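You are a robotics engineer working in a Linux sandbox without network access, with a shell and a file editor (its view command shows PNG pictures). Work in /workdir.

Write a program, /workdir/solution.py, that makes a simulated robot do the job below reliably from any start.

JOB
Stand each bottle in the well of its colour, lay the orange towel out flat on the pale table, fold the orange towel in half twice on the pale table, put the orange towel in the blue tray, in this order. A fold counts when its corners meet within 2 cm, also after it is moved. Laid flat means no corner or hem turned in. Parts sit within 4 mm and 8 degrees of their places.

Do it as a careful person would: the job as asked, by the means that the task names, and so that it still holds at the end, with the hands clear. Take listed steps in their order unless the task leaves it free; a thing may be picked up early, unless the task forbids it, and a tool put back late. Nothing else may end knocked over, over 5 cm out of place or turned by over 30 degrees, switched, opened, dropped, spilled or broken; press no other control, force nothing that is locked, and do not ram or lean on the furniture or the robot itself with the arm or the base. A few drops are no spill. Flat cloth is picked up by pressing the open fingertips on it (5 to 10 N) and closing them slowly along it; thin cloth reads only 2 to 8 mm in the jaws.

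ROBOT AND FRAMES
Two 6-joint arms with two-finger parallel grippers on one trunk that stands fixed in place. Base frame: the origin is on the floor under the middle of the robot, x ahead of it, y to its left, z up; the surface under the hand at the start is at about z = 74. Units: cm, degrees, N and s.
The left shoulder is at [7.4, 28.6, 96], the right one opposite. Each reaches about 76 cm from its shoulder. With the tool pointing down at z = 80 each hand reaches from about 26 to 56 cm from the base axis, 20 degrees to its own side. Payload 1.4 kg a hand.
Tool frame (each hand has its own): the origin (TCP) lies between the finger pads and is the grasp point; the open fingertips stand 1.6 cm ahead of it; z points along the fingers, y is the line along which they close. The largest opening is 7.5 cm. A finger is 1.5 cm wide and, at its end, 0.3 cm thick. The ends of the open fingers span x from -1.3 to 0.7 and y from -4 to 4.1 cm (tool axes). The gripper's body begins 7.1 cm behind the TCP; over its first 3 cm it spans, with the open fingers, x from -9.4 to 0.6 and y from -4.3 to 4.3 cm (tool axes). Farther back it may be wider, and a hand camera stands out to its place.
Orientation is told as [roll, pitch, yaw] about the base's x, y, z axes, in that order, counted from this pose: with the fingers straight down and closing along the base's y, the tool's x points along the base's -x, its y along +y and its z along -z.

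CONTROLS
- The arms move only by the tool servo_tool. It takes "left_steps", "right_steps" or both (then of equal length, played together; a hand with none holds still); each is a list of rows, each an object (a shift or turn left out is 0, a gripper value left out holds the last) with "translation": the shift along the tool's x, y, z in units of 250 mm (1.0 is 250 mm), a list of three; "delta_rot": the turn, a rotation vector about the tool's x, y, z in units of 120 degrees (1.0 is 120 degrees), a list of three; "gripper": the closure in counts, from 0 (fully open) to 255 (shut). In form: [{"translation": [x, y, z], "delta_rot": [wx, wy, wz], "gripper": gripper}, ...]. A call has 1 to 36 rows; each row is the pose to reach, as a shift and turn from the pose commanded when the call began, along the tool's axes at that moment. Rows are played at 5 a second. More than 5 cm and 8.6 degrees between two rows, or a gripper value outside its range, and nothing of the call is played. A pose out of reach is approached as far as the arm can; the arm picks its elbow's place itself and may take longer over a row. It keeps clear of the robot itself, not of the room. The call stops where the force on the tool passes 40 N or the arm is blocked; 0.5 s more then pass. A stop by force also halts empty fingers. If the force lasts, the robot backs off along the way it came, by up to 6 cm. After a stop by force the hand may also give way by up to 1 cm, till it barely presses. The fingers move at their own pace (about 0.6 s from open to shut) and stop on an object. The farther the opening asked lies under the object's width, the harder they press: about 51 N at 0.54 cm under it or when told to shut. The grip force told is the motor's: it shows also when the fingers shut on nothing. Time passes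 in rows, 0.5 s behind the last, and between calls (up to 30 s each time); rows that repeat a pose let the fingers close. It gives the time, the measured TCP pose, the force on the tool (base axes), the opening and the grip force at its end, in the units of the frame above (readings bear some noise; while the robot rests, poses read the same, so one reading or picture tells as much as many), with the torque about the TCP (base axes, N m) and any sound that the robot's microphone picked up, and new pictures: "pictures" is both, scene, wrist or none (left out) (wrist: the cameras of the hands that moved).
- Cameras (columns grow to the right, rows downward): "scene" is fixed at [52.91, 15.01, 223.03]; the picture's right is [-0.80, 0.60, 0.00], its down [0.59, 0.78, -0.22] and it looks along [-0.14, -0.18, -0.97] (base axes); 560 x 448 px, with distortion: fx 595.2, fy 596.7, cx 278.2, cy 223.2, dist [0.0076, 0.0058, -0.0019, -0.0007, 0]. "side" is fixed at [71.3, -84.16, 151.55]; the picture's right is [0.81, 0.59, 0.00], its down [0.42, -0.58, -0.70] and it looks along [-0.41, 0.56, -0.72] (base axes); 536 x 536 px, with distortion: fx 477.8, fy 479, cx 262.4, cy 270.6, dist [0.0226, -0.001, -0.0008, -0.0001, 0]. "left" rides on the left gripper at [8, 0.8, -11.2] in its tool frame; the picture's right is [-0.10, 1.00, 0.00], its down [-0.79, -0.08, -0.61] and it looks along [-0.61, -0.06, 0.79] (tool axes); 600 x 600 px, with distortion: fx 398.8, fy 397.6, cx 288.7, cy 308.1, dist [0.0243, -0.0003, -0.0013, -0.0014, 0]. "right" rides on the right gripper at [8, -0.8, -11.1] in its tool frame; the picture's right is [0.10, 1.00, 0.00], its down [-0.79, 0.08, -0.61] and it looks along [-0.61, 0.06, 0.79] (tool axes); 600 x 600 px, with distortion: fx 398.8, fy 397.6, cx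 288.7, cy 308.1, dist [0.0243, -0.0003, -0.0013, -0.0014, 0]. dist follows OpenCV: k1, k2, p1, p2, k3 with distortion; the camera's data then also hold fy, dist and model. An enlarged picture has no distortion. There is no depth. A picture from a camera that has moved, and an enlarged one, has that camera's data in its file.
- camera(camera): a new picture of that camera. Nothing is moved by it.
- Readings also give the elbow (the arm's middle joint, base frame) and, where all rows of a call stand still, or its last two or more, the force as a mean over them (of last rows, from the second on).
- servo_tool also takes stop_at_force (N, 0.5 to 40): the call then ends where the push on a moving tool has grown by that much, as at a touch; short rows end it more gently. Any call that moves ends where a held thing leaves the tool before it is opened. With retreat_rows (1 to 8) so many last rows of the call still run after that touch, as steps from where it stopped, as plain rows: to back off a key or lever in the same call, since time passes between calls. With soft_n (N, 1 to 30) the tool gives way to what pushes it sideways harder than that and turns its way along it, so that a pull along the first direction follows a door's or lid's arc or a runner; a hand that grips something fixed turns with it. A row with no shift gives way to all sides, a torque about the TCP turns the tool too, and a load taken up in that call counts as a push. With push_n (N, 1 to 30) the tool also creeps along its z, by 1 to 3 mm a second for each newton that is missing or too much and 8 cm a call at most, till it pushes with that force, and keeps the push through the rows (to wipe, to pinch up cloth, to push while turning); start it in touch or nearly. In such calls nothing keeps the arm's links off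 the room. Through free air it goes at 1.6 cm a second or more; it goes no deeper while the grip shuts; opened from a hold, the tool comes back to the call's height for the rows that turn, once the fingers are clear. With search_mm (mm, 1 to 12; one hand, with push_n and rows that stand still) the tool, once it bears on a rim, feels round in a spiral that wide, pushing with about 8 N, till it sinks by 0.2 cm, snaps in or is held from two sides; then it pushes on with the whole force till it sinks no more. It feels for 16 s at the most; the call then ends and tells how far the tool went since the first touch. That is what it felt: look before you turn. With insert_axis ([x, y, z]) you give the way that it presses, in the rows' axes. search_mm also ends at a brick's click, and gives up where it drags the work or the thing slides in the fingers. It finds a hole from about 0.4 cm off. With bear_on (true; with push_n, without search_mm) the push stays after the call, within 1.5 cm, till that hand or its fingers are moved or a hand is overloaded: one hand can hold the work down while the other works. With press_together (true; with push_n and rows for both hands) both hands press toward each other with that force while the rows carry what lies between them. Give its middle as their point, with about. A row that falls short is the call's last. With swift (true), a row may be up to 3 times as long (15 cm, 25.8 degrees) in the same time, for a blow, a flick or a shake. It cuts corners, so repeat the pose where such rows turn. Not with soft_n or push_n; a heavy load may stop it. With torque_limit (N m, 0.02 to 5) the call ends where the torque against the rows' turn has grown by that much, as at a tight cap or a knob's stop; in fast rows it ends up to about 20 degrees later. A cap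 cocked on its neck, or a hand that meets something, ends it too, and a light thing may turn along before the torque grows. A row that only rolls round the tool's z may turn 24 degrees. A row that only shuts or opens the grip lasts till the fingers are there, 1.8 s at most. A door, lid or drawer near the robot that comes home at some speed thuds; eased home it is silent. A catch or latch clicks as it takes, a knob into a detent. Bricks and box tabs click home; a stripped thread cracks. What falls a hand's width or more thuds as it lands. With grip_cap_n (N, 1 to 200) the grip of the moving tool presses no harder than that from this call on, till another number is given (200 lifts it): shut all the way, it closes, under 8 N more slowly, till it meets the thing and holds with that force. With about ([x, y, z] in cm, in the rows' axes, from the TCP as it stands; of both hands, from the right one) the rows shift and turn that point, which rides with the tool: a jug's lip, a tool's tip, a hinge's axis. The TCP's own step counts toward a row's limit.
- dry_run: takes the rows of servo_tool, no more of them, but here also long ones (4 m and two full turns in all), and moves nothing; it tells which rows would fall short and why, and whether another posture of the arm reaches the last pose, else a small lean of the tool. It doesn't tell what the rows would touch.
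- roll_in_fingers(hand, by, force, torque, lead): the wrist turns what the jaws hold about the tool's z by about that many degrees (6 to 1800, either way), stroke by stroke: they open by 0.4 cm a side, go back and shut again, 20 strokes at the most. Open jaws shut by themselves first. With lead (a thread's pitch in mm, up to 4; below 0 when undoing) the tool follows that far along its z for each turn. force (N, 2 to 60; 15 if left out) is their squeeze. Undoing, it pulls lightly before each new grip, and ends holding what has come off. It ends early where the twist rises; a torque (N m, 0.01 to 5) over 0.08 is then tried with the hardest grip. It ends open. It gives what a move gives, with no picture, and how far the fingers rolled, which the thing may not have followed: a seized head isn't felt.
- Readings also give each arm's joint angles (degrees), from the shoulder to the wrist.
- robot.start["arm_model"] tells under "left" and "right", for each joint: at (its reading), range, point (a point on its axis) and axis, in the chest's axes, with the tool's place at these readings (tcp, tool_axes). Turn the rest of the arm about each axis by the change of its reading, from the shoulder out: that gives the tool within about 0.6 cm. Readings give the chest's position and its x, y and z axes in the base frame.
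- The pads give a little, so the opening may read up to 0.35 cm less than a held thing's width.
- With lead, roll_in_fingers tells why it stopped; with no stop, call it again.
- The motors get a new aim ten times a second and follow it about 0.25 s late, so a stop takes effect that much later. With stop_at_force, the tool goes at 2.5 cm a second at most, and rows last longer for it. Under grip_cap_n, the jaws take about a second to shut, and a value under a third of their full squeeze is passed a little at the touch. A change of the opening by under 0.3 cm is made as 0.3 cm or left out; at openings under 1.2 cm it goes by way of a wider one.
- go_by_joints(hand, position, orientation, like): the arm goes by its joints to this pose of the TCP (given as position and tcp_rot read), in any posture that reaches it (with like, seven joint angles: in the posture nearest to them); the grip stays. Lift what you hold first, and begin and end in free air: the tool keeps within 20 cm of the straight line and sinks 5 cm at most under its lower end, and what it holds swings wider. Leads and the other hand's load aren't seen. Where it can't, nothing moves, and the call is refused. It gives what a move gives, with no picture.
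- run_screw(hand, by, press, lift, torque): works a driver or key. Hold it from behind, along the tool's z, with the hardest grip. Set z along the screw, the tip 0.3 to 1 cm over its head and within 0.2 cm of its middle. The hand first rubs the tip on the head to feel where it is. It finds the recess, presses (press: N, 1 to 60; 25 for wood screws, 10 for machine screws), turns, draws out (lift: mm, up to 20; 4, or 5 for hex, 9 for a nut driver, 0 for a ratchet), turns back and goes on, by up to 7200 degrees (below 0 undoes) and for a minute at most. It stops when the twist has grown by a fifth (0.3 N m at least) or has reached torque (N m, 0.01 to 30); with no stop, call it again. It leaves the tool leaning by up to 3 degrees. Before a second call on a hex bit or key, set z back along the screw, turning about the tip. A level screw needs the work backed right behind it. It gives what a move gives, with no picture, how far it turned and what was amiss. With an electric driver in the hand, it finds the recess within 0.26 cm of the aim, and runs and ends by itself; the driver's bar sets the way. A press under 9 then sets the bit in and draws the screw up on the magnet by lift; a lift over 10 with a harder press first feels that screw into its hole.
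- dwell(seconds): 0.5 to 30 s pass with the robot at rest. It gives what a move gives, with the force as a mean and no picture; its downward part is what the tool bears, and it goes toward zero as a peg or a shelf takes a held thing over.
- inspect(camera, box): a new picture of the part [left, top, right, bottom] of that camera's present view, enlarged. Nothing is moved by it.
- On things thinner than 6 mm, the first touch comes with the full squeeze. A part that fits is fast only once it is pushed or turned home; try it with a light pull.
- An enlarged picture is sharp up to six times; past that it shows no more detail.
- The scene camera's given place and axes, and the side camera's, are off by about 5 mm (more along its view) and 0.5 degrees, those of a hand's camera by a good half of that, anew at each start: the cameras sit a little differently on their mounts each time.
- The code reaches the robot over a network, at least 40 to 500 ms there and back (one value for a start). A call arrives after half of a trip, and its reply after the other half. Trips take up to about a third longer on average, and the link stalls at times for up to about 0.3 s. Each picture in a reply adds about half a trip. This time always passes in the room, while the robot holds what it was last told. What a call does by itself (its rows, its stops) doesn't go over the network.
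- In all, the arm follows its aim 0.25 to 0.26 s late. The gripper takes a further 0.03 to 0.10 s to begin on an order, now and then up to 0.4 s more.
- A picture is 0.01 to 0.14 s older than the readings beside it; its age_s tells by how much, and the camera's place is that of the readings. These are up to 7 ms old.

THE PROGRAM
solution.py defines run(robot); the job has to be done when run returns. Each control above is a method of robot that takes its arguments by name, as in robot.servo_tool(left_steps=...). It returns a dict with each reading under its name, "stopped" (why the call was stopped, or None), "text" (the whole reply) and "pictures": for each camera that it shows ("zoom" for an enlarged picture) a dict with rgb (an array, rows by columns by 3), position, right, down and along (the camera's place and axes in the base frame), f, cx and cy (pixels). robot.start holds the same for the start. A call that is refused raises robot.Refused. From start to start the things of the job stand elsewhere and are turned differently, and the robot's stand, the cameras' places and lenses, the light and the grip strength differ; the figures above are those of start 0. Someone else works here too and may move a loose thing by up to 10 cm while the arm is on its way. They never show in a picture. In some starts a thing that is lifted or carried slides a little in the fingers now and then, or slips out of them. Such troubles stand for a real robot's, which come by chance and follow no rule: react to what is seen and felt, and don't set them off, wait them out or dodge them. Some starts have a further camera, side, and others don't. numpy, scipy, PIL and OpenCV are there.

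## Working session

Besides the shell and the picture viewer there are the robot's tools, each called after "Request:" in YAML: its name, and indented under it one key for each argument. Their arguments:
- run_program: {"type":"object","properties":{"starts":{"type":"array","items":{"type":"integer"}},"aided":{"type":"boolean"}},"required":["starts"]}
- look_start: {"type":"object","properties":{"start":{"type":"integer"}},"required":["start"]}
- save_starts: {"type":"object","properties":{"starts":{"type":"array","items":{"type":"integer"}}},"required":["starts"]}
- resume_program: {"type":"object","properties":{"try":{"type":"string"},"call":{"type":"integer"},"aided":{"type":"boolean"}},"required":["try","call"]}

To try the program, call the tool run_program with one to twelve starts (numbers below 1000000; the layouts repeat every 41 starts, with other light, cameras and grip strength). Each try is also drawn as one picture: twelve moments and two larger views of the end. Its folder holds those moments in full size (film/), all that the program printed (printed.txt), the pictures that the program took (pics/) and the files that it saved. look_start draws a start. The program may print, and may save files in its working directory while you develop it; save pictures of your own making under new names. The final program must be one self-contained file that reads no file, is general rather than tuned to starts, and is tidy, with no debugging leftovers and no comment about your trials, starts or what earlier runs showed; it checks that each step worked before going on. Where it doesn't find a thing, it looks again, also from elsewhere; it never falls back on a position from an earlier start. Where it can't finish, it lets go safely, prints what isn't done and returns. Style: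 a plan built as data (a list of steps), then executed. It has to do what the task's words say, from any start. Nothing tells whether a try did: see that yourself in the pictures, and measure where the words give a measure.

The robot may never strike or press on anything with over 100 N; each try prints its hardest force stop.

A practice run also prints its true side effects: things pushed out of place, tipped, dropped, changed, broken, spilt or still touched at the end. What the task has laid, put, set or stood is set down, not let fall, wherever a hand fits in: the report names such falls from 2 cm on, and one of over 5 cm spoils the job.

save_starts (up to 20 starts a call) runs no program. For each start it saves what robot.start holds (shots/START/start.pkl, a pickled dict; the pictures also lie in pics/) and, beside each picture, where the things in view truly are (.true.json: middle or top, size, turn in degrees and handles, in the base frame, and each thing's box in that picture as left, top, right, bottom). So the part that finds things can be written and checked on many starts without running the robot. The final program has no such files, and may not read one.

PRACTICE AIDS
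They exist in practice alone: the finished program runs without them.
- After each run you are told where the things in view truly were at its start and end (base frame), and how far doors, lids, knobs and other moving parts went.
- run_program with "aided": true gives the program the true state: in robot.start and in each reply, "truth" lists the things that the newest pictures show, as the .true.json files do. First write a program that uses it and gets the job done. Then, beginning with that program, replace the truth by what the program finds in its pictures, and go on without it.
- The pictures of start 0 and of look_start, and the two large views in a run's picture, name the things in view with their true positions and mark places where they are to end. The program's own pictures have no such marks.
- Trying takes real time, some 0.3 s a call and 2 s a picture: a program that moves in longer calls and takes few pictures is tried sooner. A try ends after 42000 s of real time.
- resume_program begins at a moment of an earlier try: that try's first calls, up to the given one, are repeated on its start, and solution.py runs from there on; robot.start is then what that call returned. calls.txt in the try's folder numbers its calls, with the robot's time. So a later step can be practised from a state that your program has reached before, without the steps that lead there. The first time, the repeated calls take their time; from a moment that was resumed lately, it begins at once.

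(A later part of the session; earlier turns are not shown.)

```bash
cd /workdir && cp -r src src_bak074 && ls && wc -l src/*.py && cat src/p9_job.py
```

```text
dev
pics
runs
shots
solution.py
src
src_bak050
src_bak055
src_bak056
src_bak058
src_bak059
src_bak060
src_bak061
src_bak062
src_bak063
src_bak066
src_bak068
src_bak069
src_bak070
src_bak071
src_bak072
src_bak074
start0
viz
     1 src/all.py
    77 src/dbg.py
    22 src/e1.py
    22 src/e2.py
    26 src/e3.py
    74 src/lib0.py
   105 src/old_p6.py
   516 src/p1_base.py
   195 src/p2_reach.py
   150 src/p3_calibrate.py
   291 src/p4_see.py
   338 src/p5_bottles.py
   106 src/p6_towel_see.py
   205 src/p7_cloth.py
   643 src/p8_towel.py
    89 src/p9_job.py
    23 src/pat.py
    13 src/res.py
    57 src/t1.py
    14 src/t10.py
    11 src/t11.py
    23 src/t12.py
    29 src/t13.py
     5 src/t14.py
     9 src/t15.py
    19 src/t16.py
     7 src/t17.py
     5 src/t18.py
     5 src/t19.py
    27 src/t2.py
    30 src/t20.py
    26 src/t21.py
    42 src/t22.py
    40 src/t23.py
    38 src/t24.py
    21 src/t25.py
    19 src/t26.py
    19 src/t27.py
    22 src/t28.py
     5 src/t29.py
    40 src/t3.py
    15 src/t30.py
    42 src/t4.py
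    40 src/t5.py
    35 src/t6.py
    37 src/t7.py
    19 src/t8.py
    15 src/t9.py
     2 src/tb.py
    29 src/tcommon.py
    18 src/te.py
    30 src/tfold.py
    51 src/tl.py
     6 src/tp.py
     2 src/tt.py
     2 src/tv.py
     7 src/var.py
  3759 total
# ---------------------------------------------------------------- the job

# act makes one attempt and looks at its outcome, and done judges that outcome. After a mishap,
# recover puts down what the hands hold and looks afresh. needs is the step whose outcome this one
# builds on, and after are steps that go before it but that it can do without.
Step = namedtuple("Step", "name act done recover attempts needs after", defaults=[None, ()])


def recover_bottles(rig, room):
    if not holds_bottle(rig, room):
        room.held = None
        rig.set_jaws(HANDS, 3.9, grip_cap_n=200)
    survey_bench(rig, room)
    if room.held:
        park_bottle(rig, room)


def recover_towel(rig, room):
    """Lay down whatever cloth the hands still hold, and look at it afresh."""
    tips = {hand: rig.arms[hand].tip for hand in holding(rig)}
    top = max((tip[2] for tip in tips.values()), default=TABLE_Z)
    tips = {hand: tip for hand, tip in tips.items() if tip[2] > top - 12}
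    with contextlib.suppress(Trouble):
        for hand in set(HANDS) - set(tips):
            rig.set_jaws([hand], 5.0, rest=2)
            raise_hands(rig, room.obstacles(), [hand])
            if top > TABLE_Z + 24:
                make_way(rig, hand, room.obstacles())
        if tips:
            way = placed(plan_lane(room.obstacles())[1], [30, 0, 0]) - np.mean(list(tips.values()), 0)
            way *= top > TABLE_Z + 24
            carry(rig, [({hand: Pose(at_height(tip + along * way, tip[2] + down * (TABLE_Z + 3.5 - tip[2])),
                                     rig.arms[hand].aim.R) for hand, tip in tips.items()}, 40)
                        for along, down in ((0.7, 0.3), (1, 1))], room.obstacles(but=["tray"]), speed=12)
    rig.set_jaws(HANDS, 5.0)
    survey_towel(rig, room)


def build_plan():
    """The steps of the job, in their order."""
    ready = Step("calibrate the arms and the cameras", calibrate, lambda room: room.calibrated,
                 lambda rig, room: raise_hands(rig, []), 3)
    bench = Step("find the bottles' holder", survey_bench, lambda room: room.holder,
                 recover_bottles, 3, ready)
    bottles = Step("stand each bottle in its well", seat_next_bottle, all_seated,
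                   recover_bottles, 30, bench)
    found = Step("find the towel and the tray", survey_towel, lambda room: room.towel and room.tray,
                 recover_towel, 3, bench)
    roomy = Step("make room for the towel", make_room, lambda room: spare_room(room) > 3.6,
                 recover_towel, 3)
    flat = Step("lay the towel out flat", flatten_towel, lies_flat, recover_towel, 30,
                found, [bottles, roomy])
    halved = Step("fold the towel in half", halve_towel, is_halved, recover_towel, 16,
                  flat, [bottles])
    turned = Step("turn the halved towel", turn_towel, is_turned, recover_towel, 10, halved)
    quartered = Step("fold the towel in half again", quarter_towel, is_quartered, recover_towel, 10, turned)
    stowed = Step("put the towel in the tray", put_in_tray, is_stowed, recover_towel, 8,
                  quartered, [bottles])
    tidy = Step("put the tray back", lambda rig, room: push_tray(rig, room, -room.tray_shift),
                lambda room: abs(room.tray_shift) < 2, recover_towel, 3)
    return [ready, bench, bottles, found, flat, halved, turned, quartered, stowed, tidy]


def carry_out(rig, room, step):
    """Attempt a step until it is done, making good the steps that go before it if need be."""
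    while not step.done(room):
        if room.tries[step.name] >= step.attempts or step.needs and not carry_out(rig, room, step.needs):
            return False
        for earlier in step.after:
            carry_out(rig, room, earlier)
        room.tries[step.name] += 1
        dbg("STEP", step.name, room.tries[step.name]); dbg_cap(60 if "flat" in step.name else 200)  #dbg
        for action in (step.act, step.recover, step.recover, step.recover):
            try:
                action(rig, room)
                break
            except (Trouble, ValueError, cv2.error) as trouble:
                print(f"{step.name}: {trouble}")
                dbg("TROUBLE", trouble, "" if isinstance(trouble, Trouble) else traceback.format_exc())  #dbg
    return True


def run(robot):
    rig, room, undone = Rig(robot), Room(), []
    for step in build_plan():
        if step.needs in undone or not carry_out(rig, room, step):
            undone.append(step)
    print("Not done: " + "; ".join(step.name for step in undone) if undone else "The job is done.")
```

```bash
cd /workdir && cat src/p8_towel.py
```

```text
# ---------------------------------------------------------------- laying the towel flat

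WORK_AREA = Grid((17, -62), (70, 16), 4)
HIGH_REACH = 73.8


def survey_tray(rig, room):
    for _ in range(3):
        view = rig.look(TABLE.corners())
        with contextlib.suppress(Trouble):
            room.tray = find_tray(view, behind_arms(rig, view.table_points()))
            break
    return view


def survey_towel(rig, room, height=LAYER):
    """With the arms out of the way, find the tray and the towel's outline, and check the bottles."""
    raise_hands(rig, room.obstacles())
    clear_view(rig, np.vstack([*WORK_AREA.points(), placed(room.holder.pose, WELLS + 5 * UP)]),
               room.obstacles())
    view, hidden = survey_tray(rig, room), partial(behind_arms, rig)
    rough = find_towel(view, hidden).points[::8]
    room.towel = find_towel(rig.look(np.vstack([rough + way for way in circle(3, count=8)])),
                            hidden, height)
    dbg_towel(room)  #dbg
    if not all(shows_seated(view, room, colour) for colour in filter(room.seated, COLOURS)):
        dbg("RESURVEY")  #dbg
        room.bottles = {}
        survey_bench(rig, room)


def plan_lane(obstacles):
    """The room beside the flat towel where it fits best, and the frame of its near edge there."""
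    x, y, facing = combinations((23, 25, 27), np.arange(-24, 3, 0.5), range(-16, 17, 4))
    x += abs(facing) / 5
    hems = at_height(combinations(np.linspace(-3, 48, 35), TOWEL_WIDTH * np.r_[-0.5, 0.5]).T, 0)
    points = at_height(np.c_[x, y], BOARD_Z)[:, None] + hems @ turn_by(-facing[:, None] * UP)
    gap = np.min([box_distance(box, at_height(points, box.pose.p[2])).min(1) for box in obstacles], 0)
    best = np.argmin(np.maximum(6 - gap, 0) ** 2 + 99 * (gap < -0.4) + ((x - 23) / 2) ** 2
                     + ((y + 5) / 8) ** 2 + (facing / 8) ** 2)
    return gap[best], frame([x[best], y[best], TABLE_Z], facing[best])


def push_tray(rig, room, by):
    """Push the tray's outer wall: from within to move it aside, and from without to bring it back."""
    before, obstacles = room.tray.p, room.obstacles(but=["tray"])
    wall = -TRAY_SIZE[1] / 2 + 0.2 + 0.9 * np.sign(by)
    tips = placed(room.tray, [[0, wall + 2 * np.sign(by), 2], [0, wall - by, 2]])
    yaw, lean = combinations(bearing(room.tray.R[:, 1]) - np.r_[0, 180], range(-24, 25, 8))[..., None]
    ways = tip_pose(tips, attitude(yaw + [0, 0], lean))
    cost = (lean[:, 0] / 10) ** 2 + awkwardness(rig, "right", ways, obstacles, 7.0).max(1)
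    cost += awkwardness(rig, "right", aloft(chosen(ways, np.s_[:, 0])), obstacles, 7.0)
    dbg("push tray", by, cost.min(), yaw[cost.argmin()], lean[cost.argmin()])  #dbg
    if np.isinf(cost.min()):
        raise Trouble("the tray's wall is out of reach")
    start, end = (chosen(ways, (cost.argmin(), k)) for k in (0, 1))
    hover(rig, {"right": start}, room.obstacles(), 7.0)
    rig.go("right", start, stop_at_force=12)
    room.tray_shift += by
    rig.move({"right": [end, shifted(end, unit(start.p - end.p))]}, speed=5)
    rig.move({"right": [shifted(rig.arms["right"].aim, 4 * UP)]})
    survey_towel(rig, room)
    dbg("tray moved", (before - room.tray.p) @ room.tray.R)  #dbg
    room.tray_shift += np.clip((before - room.tray.p) @ room.tray.R[:, 1] / by - 1, -1, 0.3) * by


def spare_room(room, by=0.0):
    """The room beside the flat towel if the tray is moved aside by so much."""
    tray = slab(shifted(room.tray, -by * room.tray.R[:, 1]), TRAY_SIZE, 0.5)
    return plan_lane(room.obstacles(but=["tray"]) + [tray])[0]


def make_room(rig, room):
    """Move the tray aside as far as the towel needs, over bare table only."""
    need = next((by for by in (3, 4.5, 6, 7.5, 9) if spare_room(room, by) > 4.3), 10)
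    beyond = TRAY_SIZE[1] / 2 + np.arange(3.0, need + 2)
    rows = placed(room.tray, at_height(combinations(-beyond, range(-17, 18))[::-1].T, 0))
    clear_view(rig, rows, room.obstacles())
    view = rig.look(rows)
    taken = (sample(wooden(view), view.pixel(rows)) < 0.5) & view.shows(rows, 2) & ~behind_arms(rig, rows)
    blocked = beyond[taken.reshape(len(beyond), -1).mean(1) > 0.15] - TRAY_SIZE[1] / 2
    dbg("make room", need, taken.reshape(len(beyond), -1).mean(1))  #dbg
    by = np.min(blocked - 1.5, initial=need)
    if by < 1:
        raise Trouble("there is no bare table beside the tray")
    push_tray(rig, room, by)


def confirm_towel(rig, room, hand, point):
    """Make sure, by the camera of a hovering hand, that the towel still lies as it did at this point."""
    view, loop = rig.hand_view(hand), room.towel.points
    inward = unit(np.cross(UP, np.roll(loop, -8, 0) - np.roll(loop, 8, 0)))
    near = norm((loop - point)[:, :2]) < 9
    bare = wooden(view) & (tint(view)[..., 0] < 0.24)
    cloth = coloured(view, "orange") & (view.rgb[..., 0] > 110)
    for depth, wrong in ((2.5, bare), (-2.5, cloth)):
        probes = np.array([at_height(loop + depth * inward, z)[near] for z in (TABLE_Z, point[2])])
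        seen = view.shows(probes).all(0)
        dbg("confirm", hand, depth, seen.sum(), np.sum(sample(wrong, view.pixel(probes)).min(0) > 0.5))  #dbg
        if np.sum(sample(wrong, view.pixel(probes)).min(0) > 0.5) > 0.3 * seen.sum() + 3:
            raise Trouble("the towel is not where it was")


def take_corners(rig, room, corners, pinches, then, freedom):
    """Pinch up two corners of the towel; gives the hands' poses, and the points that they pinned."""
    cost, poses = plan_pinches(rig, pinches, room.obstacles(), freedom, then, play=3.3 * freedom)
    dbg("take corners", cost, {h: (yaw_of(p.R).round(), p.R[:, 2]) for h, p in poses.items()})  #dbg
    if np.isinf(cost):
        raise Trouble("the towel's corners are out of reach")
    hover(rig, poses, room.obstacles(), pinches["left"].opening)
    for hand, corner in zip(HANDS, corners):
        confirm_towel(rig, room, hand, at_height(corner, pinches[hand].anchor[2] + 0.8))
    pinned = pinch_cloth(rig, pinches, poses)
    dbg_hold(rig)  #dbg
    return poses, pinned


def corner_pairs(outline):
    """Pairs of a left and a right corner, the likeliest ends of a near, short edge first."""
    pairs = []
    for left, right in itertools.permutations(find_corners(outline), 2):
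        line, apart = edge_between(left.point, right.point), norm(left.point - right.point)
        facing = abs(bearing(line.R[:, 0]))
        if facing < 100 and 9 < apart < 36:
            cloth = local(line, outline.points)[:, 0]
            doubt = (np.sqrt(min(left.flaw, 16)) + np.sqrt(min(right.flaw, 16))
                     + max(facing - 30, 0) / 10 + line.p[0] / 4 + min(-cloth.min(), cloth.max()) / 3
                     + abs(apart - TOWEL_WIDTH) / (4 if apart < TOWEL_WIDTH else 2))
            pairs.append((doubt, left, right))
    return [pair[1:] for pair in sorted(pairs, key=lambda pair: pair[0])]


def open_edge(outline):
    """The left and right end of a short edge that lies open toward the robot, if there is one."""
    if area_within(outline.points) < 0.5 * TOWEL_LENGTH * TOWEL_WIDTH:
        return None
    for left, right in corner_pairs(outline):
        facing = bearing(left.point - right.point) - 90
        if (abs(norm(left.point - right.point) - TOWEL_WIDTH + 0.8) < 1.8 and abs(facing) < 45
                and all(corner.flaw < 6 and abs(wrapped(bearing(corner.inward) - facing + 45 * side)) < 20
                        for corner, side in ((left, 1), (right, -1)))):
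            return left.point, right.point
    return None


def tip_pinches(outline, tip, depth):
    """Pinches at a tip of the towel, and beside it in case it lies against something."""
    for steps in (0, 10, -10, 20, -20):
        loop = np.roll(outline.points, -norm(outline.points - tip).argmin() - steps, 0)
        inward = unit(np.cross(UP, loop[10] - loop[-10]))
        yield Pinch(loop[0] + depth * inward + 1.4 * UP, bearing(inward), 6.2, 8.0 if depth < 6.2 else 3.0)


def take_tip(rig, room, lane, hands, tips, depth=4.3):
    """Pinch up the first of these tips that is in reach; gives the hand and its yaw to the cloth."""
    for tip, hand in itertools.product(tips, hands):
        later = Pose(placed(lane, [15, 12 * HANDS[hand], 10]), lane.R @ turn("z", -18 * HANDS[hand]))
        for pinch in tip_pinches(room.towel, tip, depth + 0.5 * (room.misses % 3)):
            then = {hand: joined(later, inverted(frame(pinch.anchor, pinch.inward)))}
            # Only one way round leaves the wrist the turn that it needs to hang the towel up.
            cost, poses = plan_pinches(rig, {hand: pinch}, room.obstacles(), 12, then, [90 * HANDS[hand]])
            dbg("tip", hand, pinch.anchor, round(pinch.inward), cost)  #dbg
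            if np.isfinite(cost):
                hover(rig, poses, room.obstacles(), pinch.opening)
                room.misses += 1
                pinch_cloth(rig, {hand: pinch}, poses)
                room.misses = 0
                return hand, yaw_to_cloth(pinch, poses[hand])
    raise Trouble("no tip of the towel is in reach")


def tips_near(outline, spot, spread):
    """The outline's tips, those first that are likeliest the corner which is looked for at a spot."""
    return [corner.point for corner in sorted(find_corners(outline), key=lambda corner: (
        norm(corner.point - spot) / spread + np.sqrt(min(corner.flaw, 25))))]


# The yaw of a hand to cloth that it caught from below, and that so leaves it on its camera's side.
CAUGHT = 180
HANG_HEIGHT = 67.0
# The places (back, down) from which a hand comes to catch the hanging towel's end.
CATCHING = [(9, 2.5), (6, 2.5), (3, 2.5), (-0.3, 2.5), (-0.3, 0)]


def hang(rig, room, lane, hand, yaw):
    """Let the towel hang from one hand alone, high over the lane."""
    other = opposite(hand)
    if rig.arms[other].opening < 3:
        rig.set_jaws([other], FULL_OPENING, rest=2)
    raise_hands(rig, room.obstacles(), [other])
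    make_way(rig, other, room.obstacles() + [hanging_room(rig, hand)])
    over = partial(station, {hand: yaw}, Pose(lane.p * [1, 0.55, 1], lane.R), 15)
    halfway = (rig.arms[hand].tip[2] - TABLE_Z + HANG_HEIGHT) / 2
    carry(rig, [over(halfway, 0, -110, 60, 45), over(HANG_HEIGHT, 0, -180, 40, 90)], room.obstacles(), speed=18)


def hanging_room(rig, hand):
    return Box(frame(rig.arms[hand].tip - 28 * UP, 0), 16 * UP, 9.0)


def level_poses(rig, hand, point, obstacles, places, lean, roll, dislike):
    """Nearly level poses that face a point from these places (back, down).

    dislike gives the cost of the bearing that they face.
    """
    yaw, more, twist = combinations(range(-140, 141, 10), (-20, -13, -6, 0, 6), (-30, -15, 0, 15, 30))
    R = attitude(yaw, lean + more) @ turn_by(np.outer(roll + twist, UP))
    poses = [Pose(point - back * heading(yaw) - down * UP, R) for back, down in places]
    motion = norm(inverse(hand, poses[0]) - inverse(hand, rig.arms[hand].aim))
    obstacles, other = obstacles + [PLATE_BERTH, ball(shoulder(hand), 8.5)], rig.arms[opposite(hand)].aim
    cost = dislike(yaw) + (more / 12) ** 2 + (twist / 25) ** 2 + (motion / 150) ** 2 + np.max(
        [awkwardness(rig, hand, pose, obstacles, FULL_OPENING, other) for pose in poses], axis=0)
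    k = cost.argmin(); dbg("level pose", hand, point, yaw[k], lean + more[k], roll + twist[k], cost[k])  #dbg
    if np.isinf(cost.min()):
        raise Trouble("the hanging towel's end is out of reach")
    return [chosen(pose, cost.argmin()) for pose in poses]


def find_lowest(rig, room, hand):
    """The lowest point of the hanging towel, as a hand's camera sees it from two sides at its level."""
    top, obstacles = rig.arms[opposite(hand)].tip, room.obstacles()
    lowest, sights, barred = top - 49 * UP, [], []

    def tried_already(yaw):
        return sum((np.maximum(45 - abs(wrapped(yaw - bearing(way))), 0) / 12) ** 2
                   for way in barred + [ray for _, ray in sights[-1:]])

    for _ in range(6):
        pose, = level_poses(rig, hand, lowest, obstacles, [(15, -4)], 72, 0, tried_already)
        try:
            approach(rig, {hand: pose}, obstacles + [hanging_room(rig, opposite(hand))],
                     opening=FULL_OPENING, rest=1)
        except Trouble:
            dbg("BARRED", sys.exc_info()[1])  #dbg
            barred.append(pose.R[:, 2])
            continue
        sight = sight_lowest(rig.hand_view(hand))
        if not sight:
            lowest = top + 0.75 * (lowest - top)
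        elif abs(sight[1][2]) > 0.22:
            lowest = lowest + 0.7 * (crossing([sight], lowest)[0] - lowest)
        else:
            sights = sights[-1:] + [sight]
            lowest, miss = crossing(sights, lowest)
            dbg("lowest", lowest - top, miss, sight[1]); dbg("     ", *_true_towel())  #dbg
            if sights[0][1] @ sight[1] < 0.95 and miss < 1.3 and norm((lowest - top)[:2]) < 16:
                return lowest
        lowest = top + np.clip(lowest - top, [-10, -10, -55], [10, 10, -22])
    raise Trouble("the hanging towel's end cannot be made out")


def catch_lowest(rig, room, hand):
    """Take the lowest point of the hanging towel, which is always a corner.

    The hand comes from its own side, so that the towel does not wind round its arm later, and
    with its camera up, so that its slanting fingers reach no cloth higher up.
    """
    top, obstacles = rig.arms[opposite(hand)].tip, room.obstacles()
    for attempt in range(3):
        goal = find_lowest(rig, room, hand) + (1.9 + 0.7 * attempt) * UP
        start, *way = level_poses(rig, hand, goal, obstacles, CATCHING, 80, 180,
                                  lambda yaw: heading(yaw) @ (goal - top) / 4 + 3 * (HANDS[hand] * yaw > -45))
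        approach(rig, {hand: start}, obstacles + [hanging_room(rig, opposite(hand))])
        rig.go(hand, *way, speed=14)
        if PICS: rig.hand_view(hand)  #dbg
        rig.set_jaws([hand], 0.0)
        for _ in range(3):
            rig.call("dwell", seconds=0.8)
            if rig.arms[hand].opening < 1:
                break
        if PICS: rig.hand_view(hand); dbg("caught", hand_span(rig), rig.arms[hand].opening, *_true_towel())  #dbg
        if hand in holding(rig):
            return
        rig.go(hand, start, opening=FULL_OPENING)
    raise Trouble(f"the {hand} hand missed the hanging towel's end")


def tip_over(rig, room, lane, yaws, high):
    """Turn the towel that hangs from the high hand end over end, with the other hand at its foot."""
    length = 0.92 * hand_span(rig)
    span = max(0.54 * length, 19)
    top, drop = HANG_HEIGHT - 5, np.sqrt(max(length ** 2 - span ** 2, 0))
    first, last = (station(yaws, shifted(lane, HANDS[hand] * (6 - span / 2) * lane.R[:, 1]), 15,
                           paired(hand, top, top - drop), span, paired(hand, -140, -60), 60,
                           paired(hand, 70, 30)) for hand in (high, opposite(high)))
    level = station(yaws, lane, 13, top - drop / 2, max(length, span), -90, 60, 30)
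    if PICS: carry(rig, [first, level], room.obstacles(), speed=18); dbg_side(rig, 32)  #dbg
< truncated lines 288-349 >
...(rig, room, low)
        diagonal = hand_span(rig) > 43.5
        tip_over(rig, room, lane, yaws, high)
        if diagonal:
            yaws[low] = exchange_corner(rig, room, lane, yaws, low)
            span = stretch(rig, room, lane, yaws)
            if 20.5 < span < 31.5:
                return yaws, span
        else:
            high, yaw = trail_corner(rig, room, lane, low)
    raise Trouble("no short edge of the towel came to hand")


def shake_out(rig, room, lane, yaws, span):
    """Lay the hanging towel away from the robot, so that its free end lies open."""
    for speed, rest, places in LAYING_AWAY:
        carry(rig, [station(yaws, lane, *place, span, 0, 60) for place in places], room.obstacles(),
              speed=speed, rest=rest)
    let_go(rig, dict.fromkeys(yaws, -lane.R[:, 0]), room.obstacles())


def hand_span(rig):
    return norm(rig.arms["left"].tip - rig.arms["right"].tip)


def lift_edge(rig, room, lane, corners):
    """Lift the towel by the corners of its near edge; gives the hands' yaws, and their span when taut."""
    line, pinches, then = edge_between(*corners), {}, {}
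    for (hand, side), corner in zip(HANDS.items(), corners):
        anchor = corner + line.R @ [3.5, -2.7 * side, LAYER]
        pinches[hand] = Pinch(anchor, bearing(line.R[:, 0]) - side * SPLAY, 5.8, 1.5)
        end = Pose(placed(lane, local(line, anchor) + 3 * UP), lane.R)
        then[hand] = joined(end, inverted(Pose(anchor, line.R)))
    poses, pinned = take_corners(rig, room, corners, pinches, then, 6)
    yaws = {hand: yaw_to_cloth(pinches[hand], poses[hand]) for hand in HANDS}
    span = TOWEL_WIDTH + 0.8 - (corners[0] - pinned["left"] + pinned["right"] - corners[1]) @ line.R[:, 1]
    carry(rig, [station(yaws, line, 4, 9, span, -SPLAY, 30), station(yaws, line, 8, 28, span, -SPLAY / 2, 45)],
          room.obstacles(), speed=16)
    return yaws, span


def draw_out(rig, room, lane, yaws, span):
    """Set the hanging towel's free end down far away, and draw the rest back to the robot."""
    over, obstacles = partial(station, yaws, lane), room.obstacles()
    reach = next(ahead for ahead in np.arange(52, 0, -0.5) if all(
        norm((placed(lane, [ahead, side * span / 2, 0]) - shoulder(hand))[:2]) < HIGH_REACH
        for hand, side in HANDS.items()))
    carry(rig, [over(26, 47, span, 0, 60), over(reach, 45.5, span, 0, 60)], obstacles, speed=16, rest=4)
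    carry(rig, [over(reach - back, height, span, 0, 60) for back, height in ((0, 43.3), (3, 41.3), (7, 38.5))],
          obstacles, speed=6)
    carry(rig, [over(reach - 19, 27, span, -10, 45), over(max(reach - 30, 14), 16, span, -20, 30),
                over(9.3, 7, span, -SPLAY, 20), over(3.4, 1.6, span, -SPLAY, 15)],
          obstacles + [PLATE_BERTH._replace(rounding=3.8)], speed=11)
    dbg_hold(rig)  #dbg
    let_go(rig, {hand: -lane.R @ heading(-side * SPLAY) for hand, side in HANDS.items()},
           obstacles, (0.7, 1.8))


def flatten_towel(rig, room):
    """Hanging free opens one end of the towel, so it is laid out one way and then the other."""
    lane, edge = plan_lane(room.obstacles())[1], room.laid != "folded" and open_edge(room.towel)
    room.tries["edge"] += 1
    if edge and room.tries["edge"] == 2:
        slide_towel(rig, room, edge_between(*edge), 0, [6],
                    [((5, aside), (5, -aside)) for aside in (11, 9)])
        survey_towel(rig, room)
        return
    if edge and room.tries["edge"] < 5:
        yaws, span = lift_edge(rig, room, lane, edge)
        lay_out = draw_out if room.laid is shake_out else shake_out
    else:
        unfolding, room.laid = room.laid == "folded", None
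        yaws, span = take_short_edge(rig, room, lane, unfolding)
        lay_out = shake_out
    room.laid, room.tries["edge"] = lay_out, 0
    lay_out(rig, room, lane, yaws, span)
    dbg("LAID", lay_out.__name__)  #dbg
    survey_towel(rig, room)


def lies_flat(room):
    sharp = [corner for corner in find_corners(room.towel) if corner.flaw < 8]
    return len(sharp) == 4 and has_size(room, WHOLE_WIDTH, WHOLE_LENGTH, 1.2)


# ---------------------------------------------------------------- folding and putting away

WHOLE_LENGTH, WHOLE_WIDTH = (43.5, 46.2), (27.8, 31.6)
HALF_LENGTH, HALF_WIDTH = (20.0, 23.8), (11.5, 16.9)

# A fold lifts so many layers, with pinches (depth, opening, tilt) that are set in from the sides.
# The hands rise to the places (ahead, height) of lift, then follow arc to where the far edge is,
# and end short of it and to its left.
Fold = namedtuple("Fold", "layers pinch insets lift arc short aside")
# The second fold leaves the inner layers too long by the way round its crease. The first one is laid
# aside by half of that, so that both pairs of corners share it.
FIRST_FOLD = Fold(1, (5.2, 6.7, 3.0), (-2.7, 2.7), [(0, 9), (-3.5, 20)],
                  [(-18, 16), (-9, 13.5), (-3, 6.5)], (0.3, 1.4), 0.25)
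SECOND_FOLD = Fold(2, (4.6, 6.7, 6.5), (-2.4, 2.0), [(2, 6), (6, 8.5)],
                   [(-10, 10.5), (-5, 8.5), (-2, 4.5)], (0.2, 0.4), -0.35)
SHARES = np.linspace(0, 1, 7)
TUNE = dict(depth=5.6, aside=-3.0, splay=0, opening=7.4, tilt=15, first=12, dabs=())


def plan_slide(rig, obstacles, frames, twist, spots):
    """The cost and the hands' ways for sliding the towel through frames by two spots on it."""
    yaw, lean, later = combinations(range(-180, 180, 15), *[range(-36, 37, 12)] * 2)[..., None]
    R = attitude(yaw + SHARES * twist, lean + SHARES * (later - lean))
    ways = {hand: tip_pose(frames.p + frames.R @ at_height(spot, 2 * LAYER), R)
            for hand, spot in zip(HANDS, spots)}
    return best_pair(ways, {
        hand: (np.hypot(lean, later)[:, 0] / 30) ** 2
        + awkwardness(rig, hand, way, obstacles, 6.0).max(1)
        + awkwardness(rig, hand, aloft(chosen(way, np.s_[:, 0])), obstacles, 6.0)
        for hand, way in ways.items()})


def slide_towel(rig, room, now, facing, places, holds, inward=0.0):
    """Press open fingers on the towel, and slide it to one of these places by one of these holds.

    It turns in the middle of the lane, if need be only part of the way, and then goes inward
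    by a share of the way to the robot's middle.
    """
    obstacles, plans = room.obstacles(), []
    lane = plan_lane(obstacles)[1]
    for part, ahead, spots in itertools.product((1, 0.5), places, holds):
        twist = part * wrapped(bearing(lane.R[:, 0]) + facing - bearing(now.R[:, 0]))
        path = (np.outer(np.minimum(2 * SHARES, 1), placed(lane, [ahead, 0, 0]) - now.p)
                + np.outer(SHARES ** 3, [0, min(-inward * lane.p[1], 3) * (part == 1), 0]))
        frames = Pose(now.p + path, turn("z", SHARES * twist) @ now.R)
        plans.append(plan_slide(rig, obstacles, frames, twist, spots))
        dbg("slide", spots, twist, plans[-1][0], {h: (yaw_of(w.R)[[0, -1]], w.R[[0, -1], 2, 0]) for h, w in plans[-1][1].items()})  #dbg
        if plans[-1][0] < 4:
            break
    cost, ways = min(plans, key=lambda plan: plan[0])
    if np.isinf(cost):
        raise Trouble("the towel cannot be slid from where it lies")
    hover(rig, {hand: chosen(way, 0) for hand, way in ways.items()}, obstacles, 6.0)
    rig.travel({hand: [chosen(way, 0)] for hand, way in ways.items()}, speed=8, loaded=True)
    rig.travel({hand: [chosen(way, k) for k in (0, 0, 0, *range(len(way.p)))]
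                for hand, way in ways.items()}, speed=5, push_n=2)
    rig.move({hand: [shifted(arm.aim, 2.5 * UP)] for hand, arm in rig.arms.items()})


def turn_towel(rig, room):
    """Slide the halved towel round, so that its hems lie to the right."""
    sheet = fit_sheet(room.towel)
    facing = bearing(sheet.pose.R[:, 0]) - 90 * (sheet.sides[0] < sheet.sides[1])
    slide_towel(rig, room, frame(sheet.pose.p, facing), -95, (17.8, 15.5),
                [((-7.5, 10.5), (7.5, -10.5)), ((-8, 6), (7.5, -11.5))], 0.22)
    survey_towel(rig, room, 2 * LAYER)


def edge_pinches(fold, corners):
    """The pinches at the towel's near corners, and the motion that takes each to the fold's end."""
    near, (depth, opening, tilt), pinches, then = edge_between(*corners[:2]), fold.pinch, {}, {}
    for hand, corner, inset, pitch in zip(HANDS, corners, fold.insets, (20, 0)):
        anchor = corner + near.R @ [depth, inset, fold.layers * LAYER]
        pinches[hand] = Pinch(anchor, bearing(near.R[:, 0]), opening, tilt)
        end = Pose(anchor + near.R @ [TOWEL_WIDTH - 2 * depth, 0, 2], near.R @ turn("y", -pitch))
        then[hand] = joined(end, inverted(Pose(anchor, near.R)))
    return pinches, then


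def fold_over(rig, room, fold):
    """Lay the towel's near edge on its far one.

    The hands turn about the line between them only, or the edge would go slack and ruck up.
    """
    sheet, obstacles, height = fit_sheet(room.towel), room.obstacles(), fold.layers * LAYER
    near, width = edge_between(*sheet.corners[:2]), max(sheet.sides[0], sheet.sides[2] - 0.5)
    pinches, then = edge_pinches(fold, sheet.corners)
    poses, pinned = take_corners(rig, room, sheet.corners, pinches, then, 1.5)
    dbg("layers", [a.opening for a in rig.arms.values()], [(pinned[h] - c) @ near.R for h, c in zip(HANDS, sheet.corners)])  #dbg
    if min(arm.opening for arm in rig.arms.values()) < 0.42 * (fold.layers - 1):
        raise Trouble("a layer of the towel was left behind")
    held, span = edge_between(*pinned.values()), norm(pinned["left"] - pinned["right"]) + 0.3
    room.laid = "folded"

    def arc(line, places):
        return [({hand: Pose(placed(line, [ahead, side * span / 2, rise]), line.R @ held.R.T @ poses[hand].R)
                  for hand, side in HANDS.items()}, 5) for ahead, rise in places]

    carry(rig, arc(held, fold.lift), obstacles, 0.03, speed=12)
    view = rig.look(placed(near, rectangle(30, 38) + [26, 0, 0]))
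    far = find_far_edge(find_towel(view, partial(behind_arms, rig), height), near, sheet.sides[2] + 0.3)
    dbg("far edge", far.p, local(edge_between(*sheet.corners[[3, 2]]), far.p), bearing(far.R[:, 0]) - bearing(sheet.corners[3] - sheet.corners[2]) + 90)  #dbg
    dbg_side(rig, 18)  #dbg
    end = edge_between(*(
        placed(far, (pinned[hand] - corner) @ near.R * [-1, 1, 0] + [-short, side * width / 2 + fold.aside, 0])
        for (hand, side), corner, short in zip(HANDS.items(), sheet.corners, fold.short)))
    carry(rig, arc(end, fold.arc), obstacles, 0.03, speed=10)
    carry(rig, arc(end, [(0, 0.8 + 2 * height)]), obstacles, 0.03, speed=5)
    dbg_hold(rig, True)  #dbg
    let_go(rig, dict.fromkeys(HANDS, far.R[:, 0]), obstacles, (2.2, 3.3))
    room.packet_facing = 90.0
    survey_towel(rig, room, 2 * height)


def lies_in_reach(rig, room, fold):
    """Whether the towel lies well for a fold; with each attempt, less is asked."""
    pinches, then = edge_pinches(fold, fit_sheet(room.towel).corners)
    room.tries[fold.layers] += 1
    dbg("in reach", fold.layers, plan_pinches(rig, pinches, room.obstacles(), 1.5, then, play=5)[0])  #dbg
    return plan_pinches(rig, pinches, room.obstacles(), 1.5, then, play=5)[0] < 12 * room.tries[fold.layers]


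def halve_towel(rig, room):
    """Fold the flat towel, or first nudge it away from the robot if the hands need the room."""
    if lies_in_reach(rig, room, FIRST_FOLD):
        fold_over(rig, room, FIRST_FOLD)
    else:
        slide_towel(rig, room, fit_sheet(room.towel).pose, 0, [23.0],
                    [((ahead, 10), (ahead, -10)) for ahead in (10, 7, 4)])
        survey_towel(rig, room)


def quarter_towel(rig, room):
    if lies_in_reach(rig, room, SECOND_FOLD):
        fold_over(rig, room, SECOND_FOLD)
    else:
        turn_towel(rig, room)


def has_size(room, across, ahead, ragged=2.4):
    """Whether the towel is a neat rectangle whose sides are within these bounds."""
    sheet = fit_sheet(room.towel)
    least, most = np.transpose(2 * [across, ahead])
    return sheet.ragged < ragged and np.all((least < sheet.sides) & (sheet.sides < most))


def is_turned(room):
    return has_size(room, HALF_LENGTH, WHOLE_WIDTH) and abs(bearing(fit_sheet(room.towel).pose.R[:, 0])) < 25


def is_halved(room):
    return has_size(room, WHOLE_WIDTH, HALF_LENGTH) or has_size(room, HALF_LENGTH, WHOLE_WIDTH)


def is_quartered(room, ragged=2.4):
    return has_size(room, HALF_LENGTH, HALF_WIDTH, ragged) or has_size(room, HALF_WIDTH, HALF_LENGTH, ragged)


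def is_stowed(room):
    inside = np.all(abs(local(room.tray, room.towel.points))[:, :2] < TRAY_SIZE[:2] / 2)
    return inside and is_quartered(room, 4)


def tray_walls(tray):
    length, width, height = TRAY_SIZE
    return [slab(shifted(tray, tray.R @ [x * length / 2, y * width / 2, 0]),
                 np.array([abs(y) * length, abs(x) * width, height]) + 0.2)
            for x, y in ((1, 0), (-1, 0), (0, 1), (0, -1))]


def put_in_tray(rig, room):
    """Lift the folded towel by all its hems, and lay it along the tray toward the robot."""
    hand, obstacles, corners = "right", room.obstacles(), fit_sheet(room.towel).corners
    hems = max((edge_between(corners[k - 1], corners[k]) for k in range(4)),
               key=lambda edge: edge.R[:, 0] @ heading(room.packet_facing))
    depth, aside = TUNE["depth"], TUNE["aside"]
    pinch = Pinch(placed(hems, [depth, aside, 3.3 * LAYER]), bearing(hems.R[:, 0]) + TUNE["splay"], TUNE["opening"], TUNE["tilt"])
    later = Pose(placed(room.tray, [-11, 0, 3]), room.tray.R)
    cost, poses = plan_pinches(rig, {hand: pinch}, obstacles, 2, {hand: joined(later, inverted(hems))})
    dbg("hems", cost, yaw_of(poses[hand].R), poses[hand].R[:, 2])  #dbg
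    if np.isinf(cost):
        raise Trouble("the folded towel is out of reach")
    hover(rig, poses, obstacles, pinch.opening)
    confirm_towel(rig, room, hand, hems.p + 3 * UP)
    pinched = pinch_cloth(rig, {hand: pinch}, poses)[hand]
    dbg("layers", rig.arms[hand].opening, local(hems, pinched))  #dbg
    dbg_hold(rig, True)  #dbg

    def along(line, *places):
        return [({hand: Pose(placed(line, [ahead, aside, height]), line.R @ hems.R.T @ poses[hand].R)}, 15)
                for ahead, height in places]

    carry(rig, along(hems, (depth + 2, 11), (depth + 6, 18), (depth + 10, 25)), obstacles, speed=10)
    dbg_hold(rig, True)  #dbg
    for _ in range(3):
        tray, obstacles = room.tray, room.obstacles(but=["tray"]) + tray_walls(room.tray)
        carry(rig, along(tray, (TUNE["first"], 25)), obstacles, speed=12)
        survey_tray(rig, room)
        if norm(room.tray.p - tray.p) < 2:
            break
    dbg_side(rig, 18)  #dbg
    first, last = TUNE["first"], depth - 14
    carry(rig, along(room.tray, (first, 19), (first - 4, 16)), obstacles, speed=5)
    dbg_side(rig, 18)  #dbg
    carry(rig, along(room.tray, (last + 8, 11), (last + 3.5, 5), (last + 2, 2.8), (last, 2.6)), obstacles, speed=6)
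    dbg_hold(rig, True)  #dbg
    let_go(rig, {hand: -room.tray.R @ heading(TUNE["splay"])}, obstacles, TUNE["dabs"])
    survey_towel(rig, room, 4 * LAYER)
```

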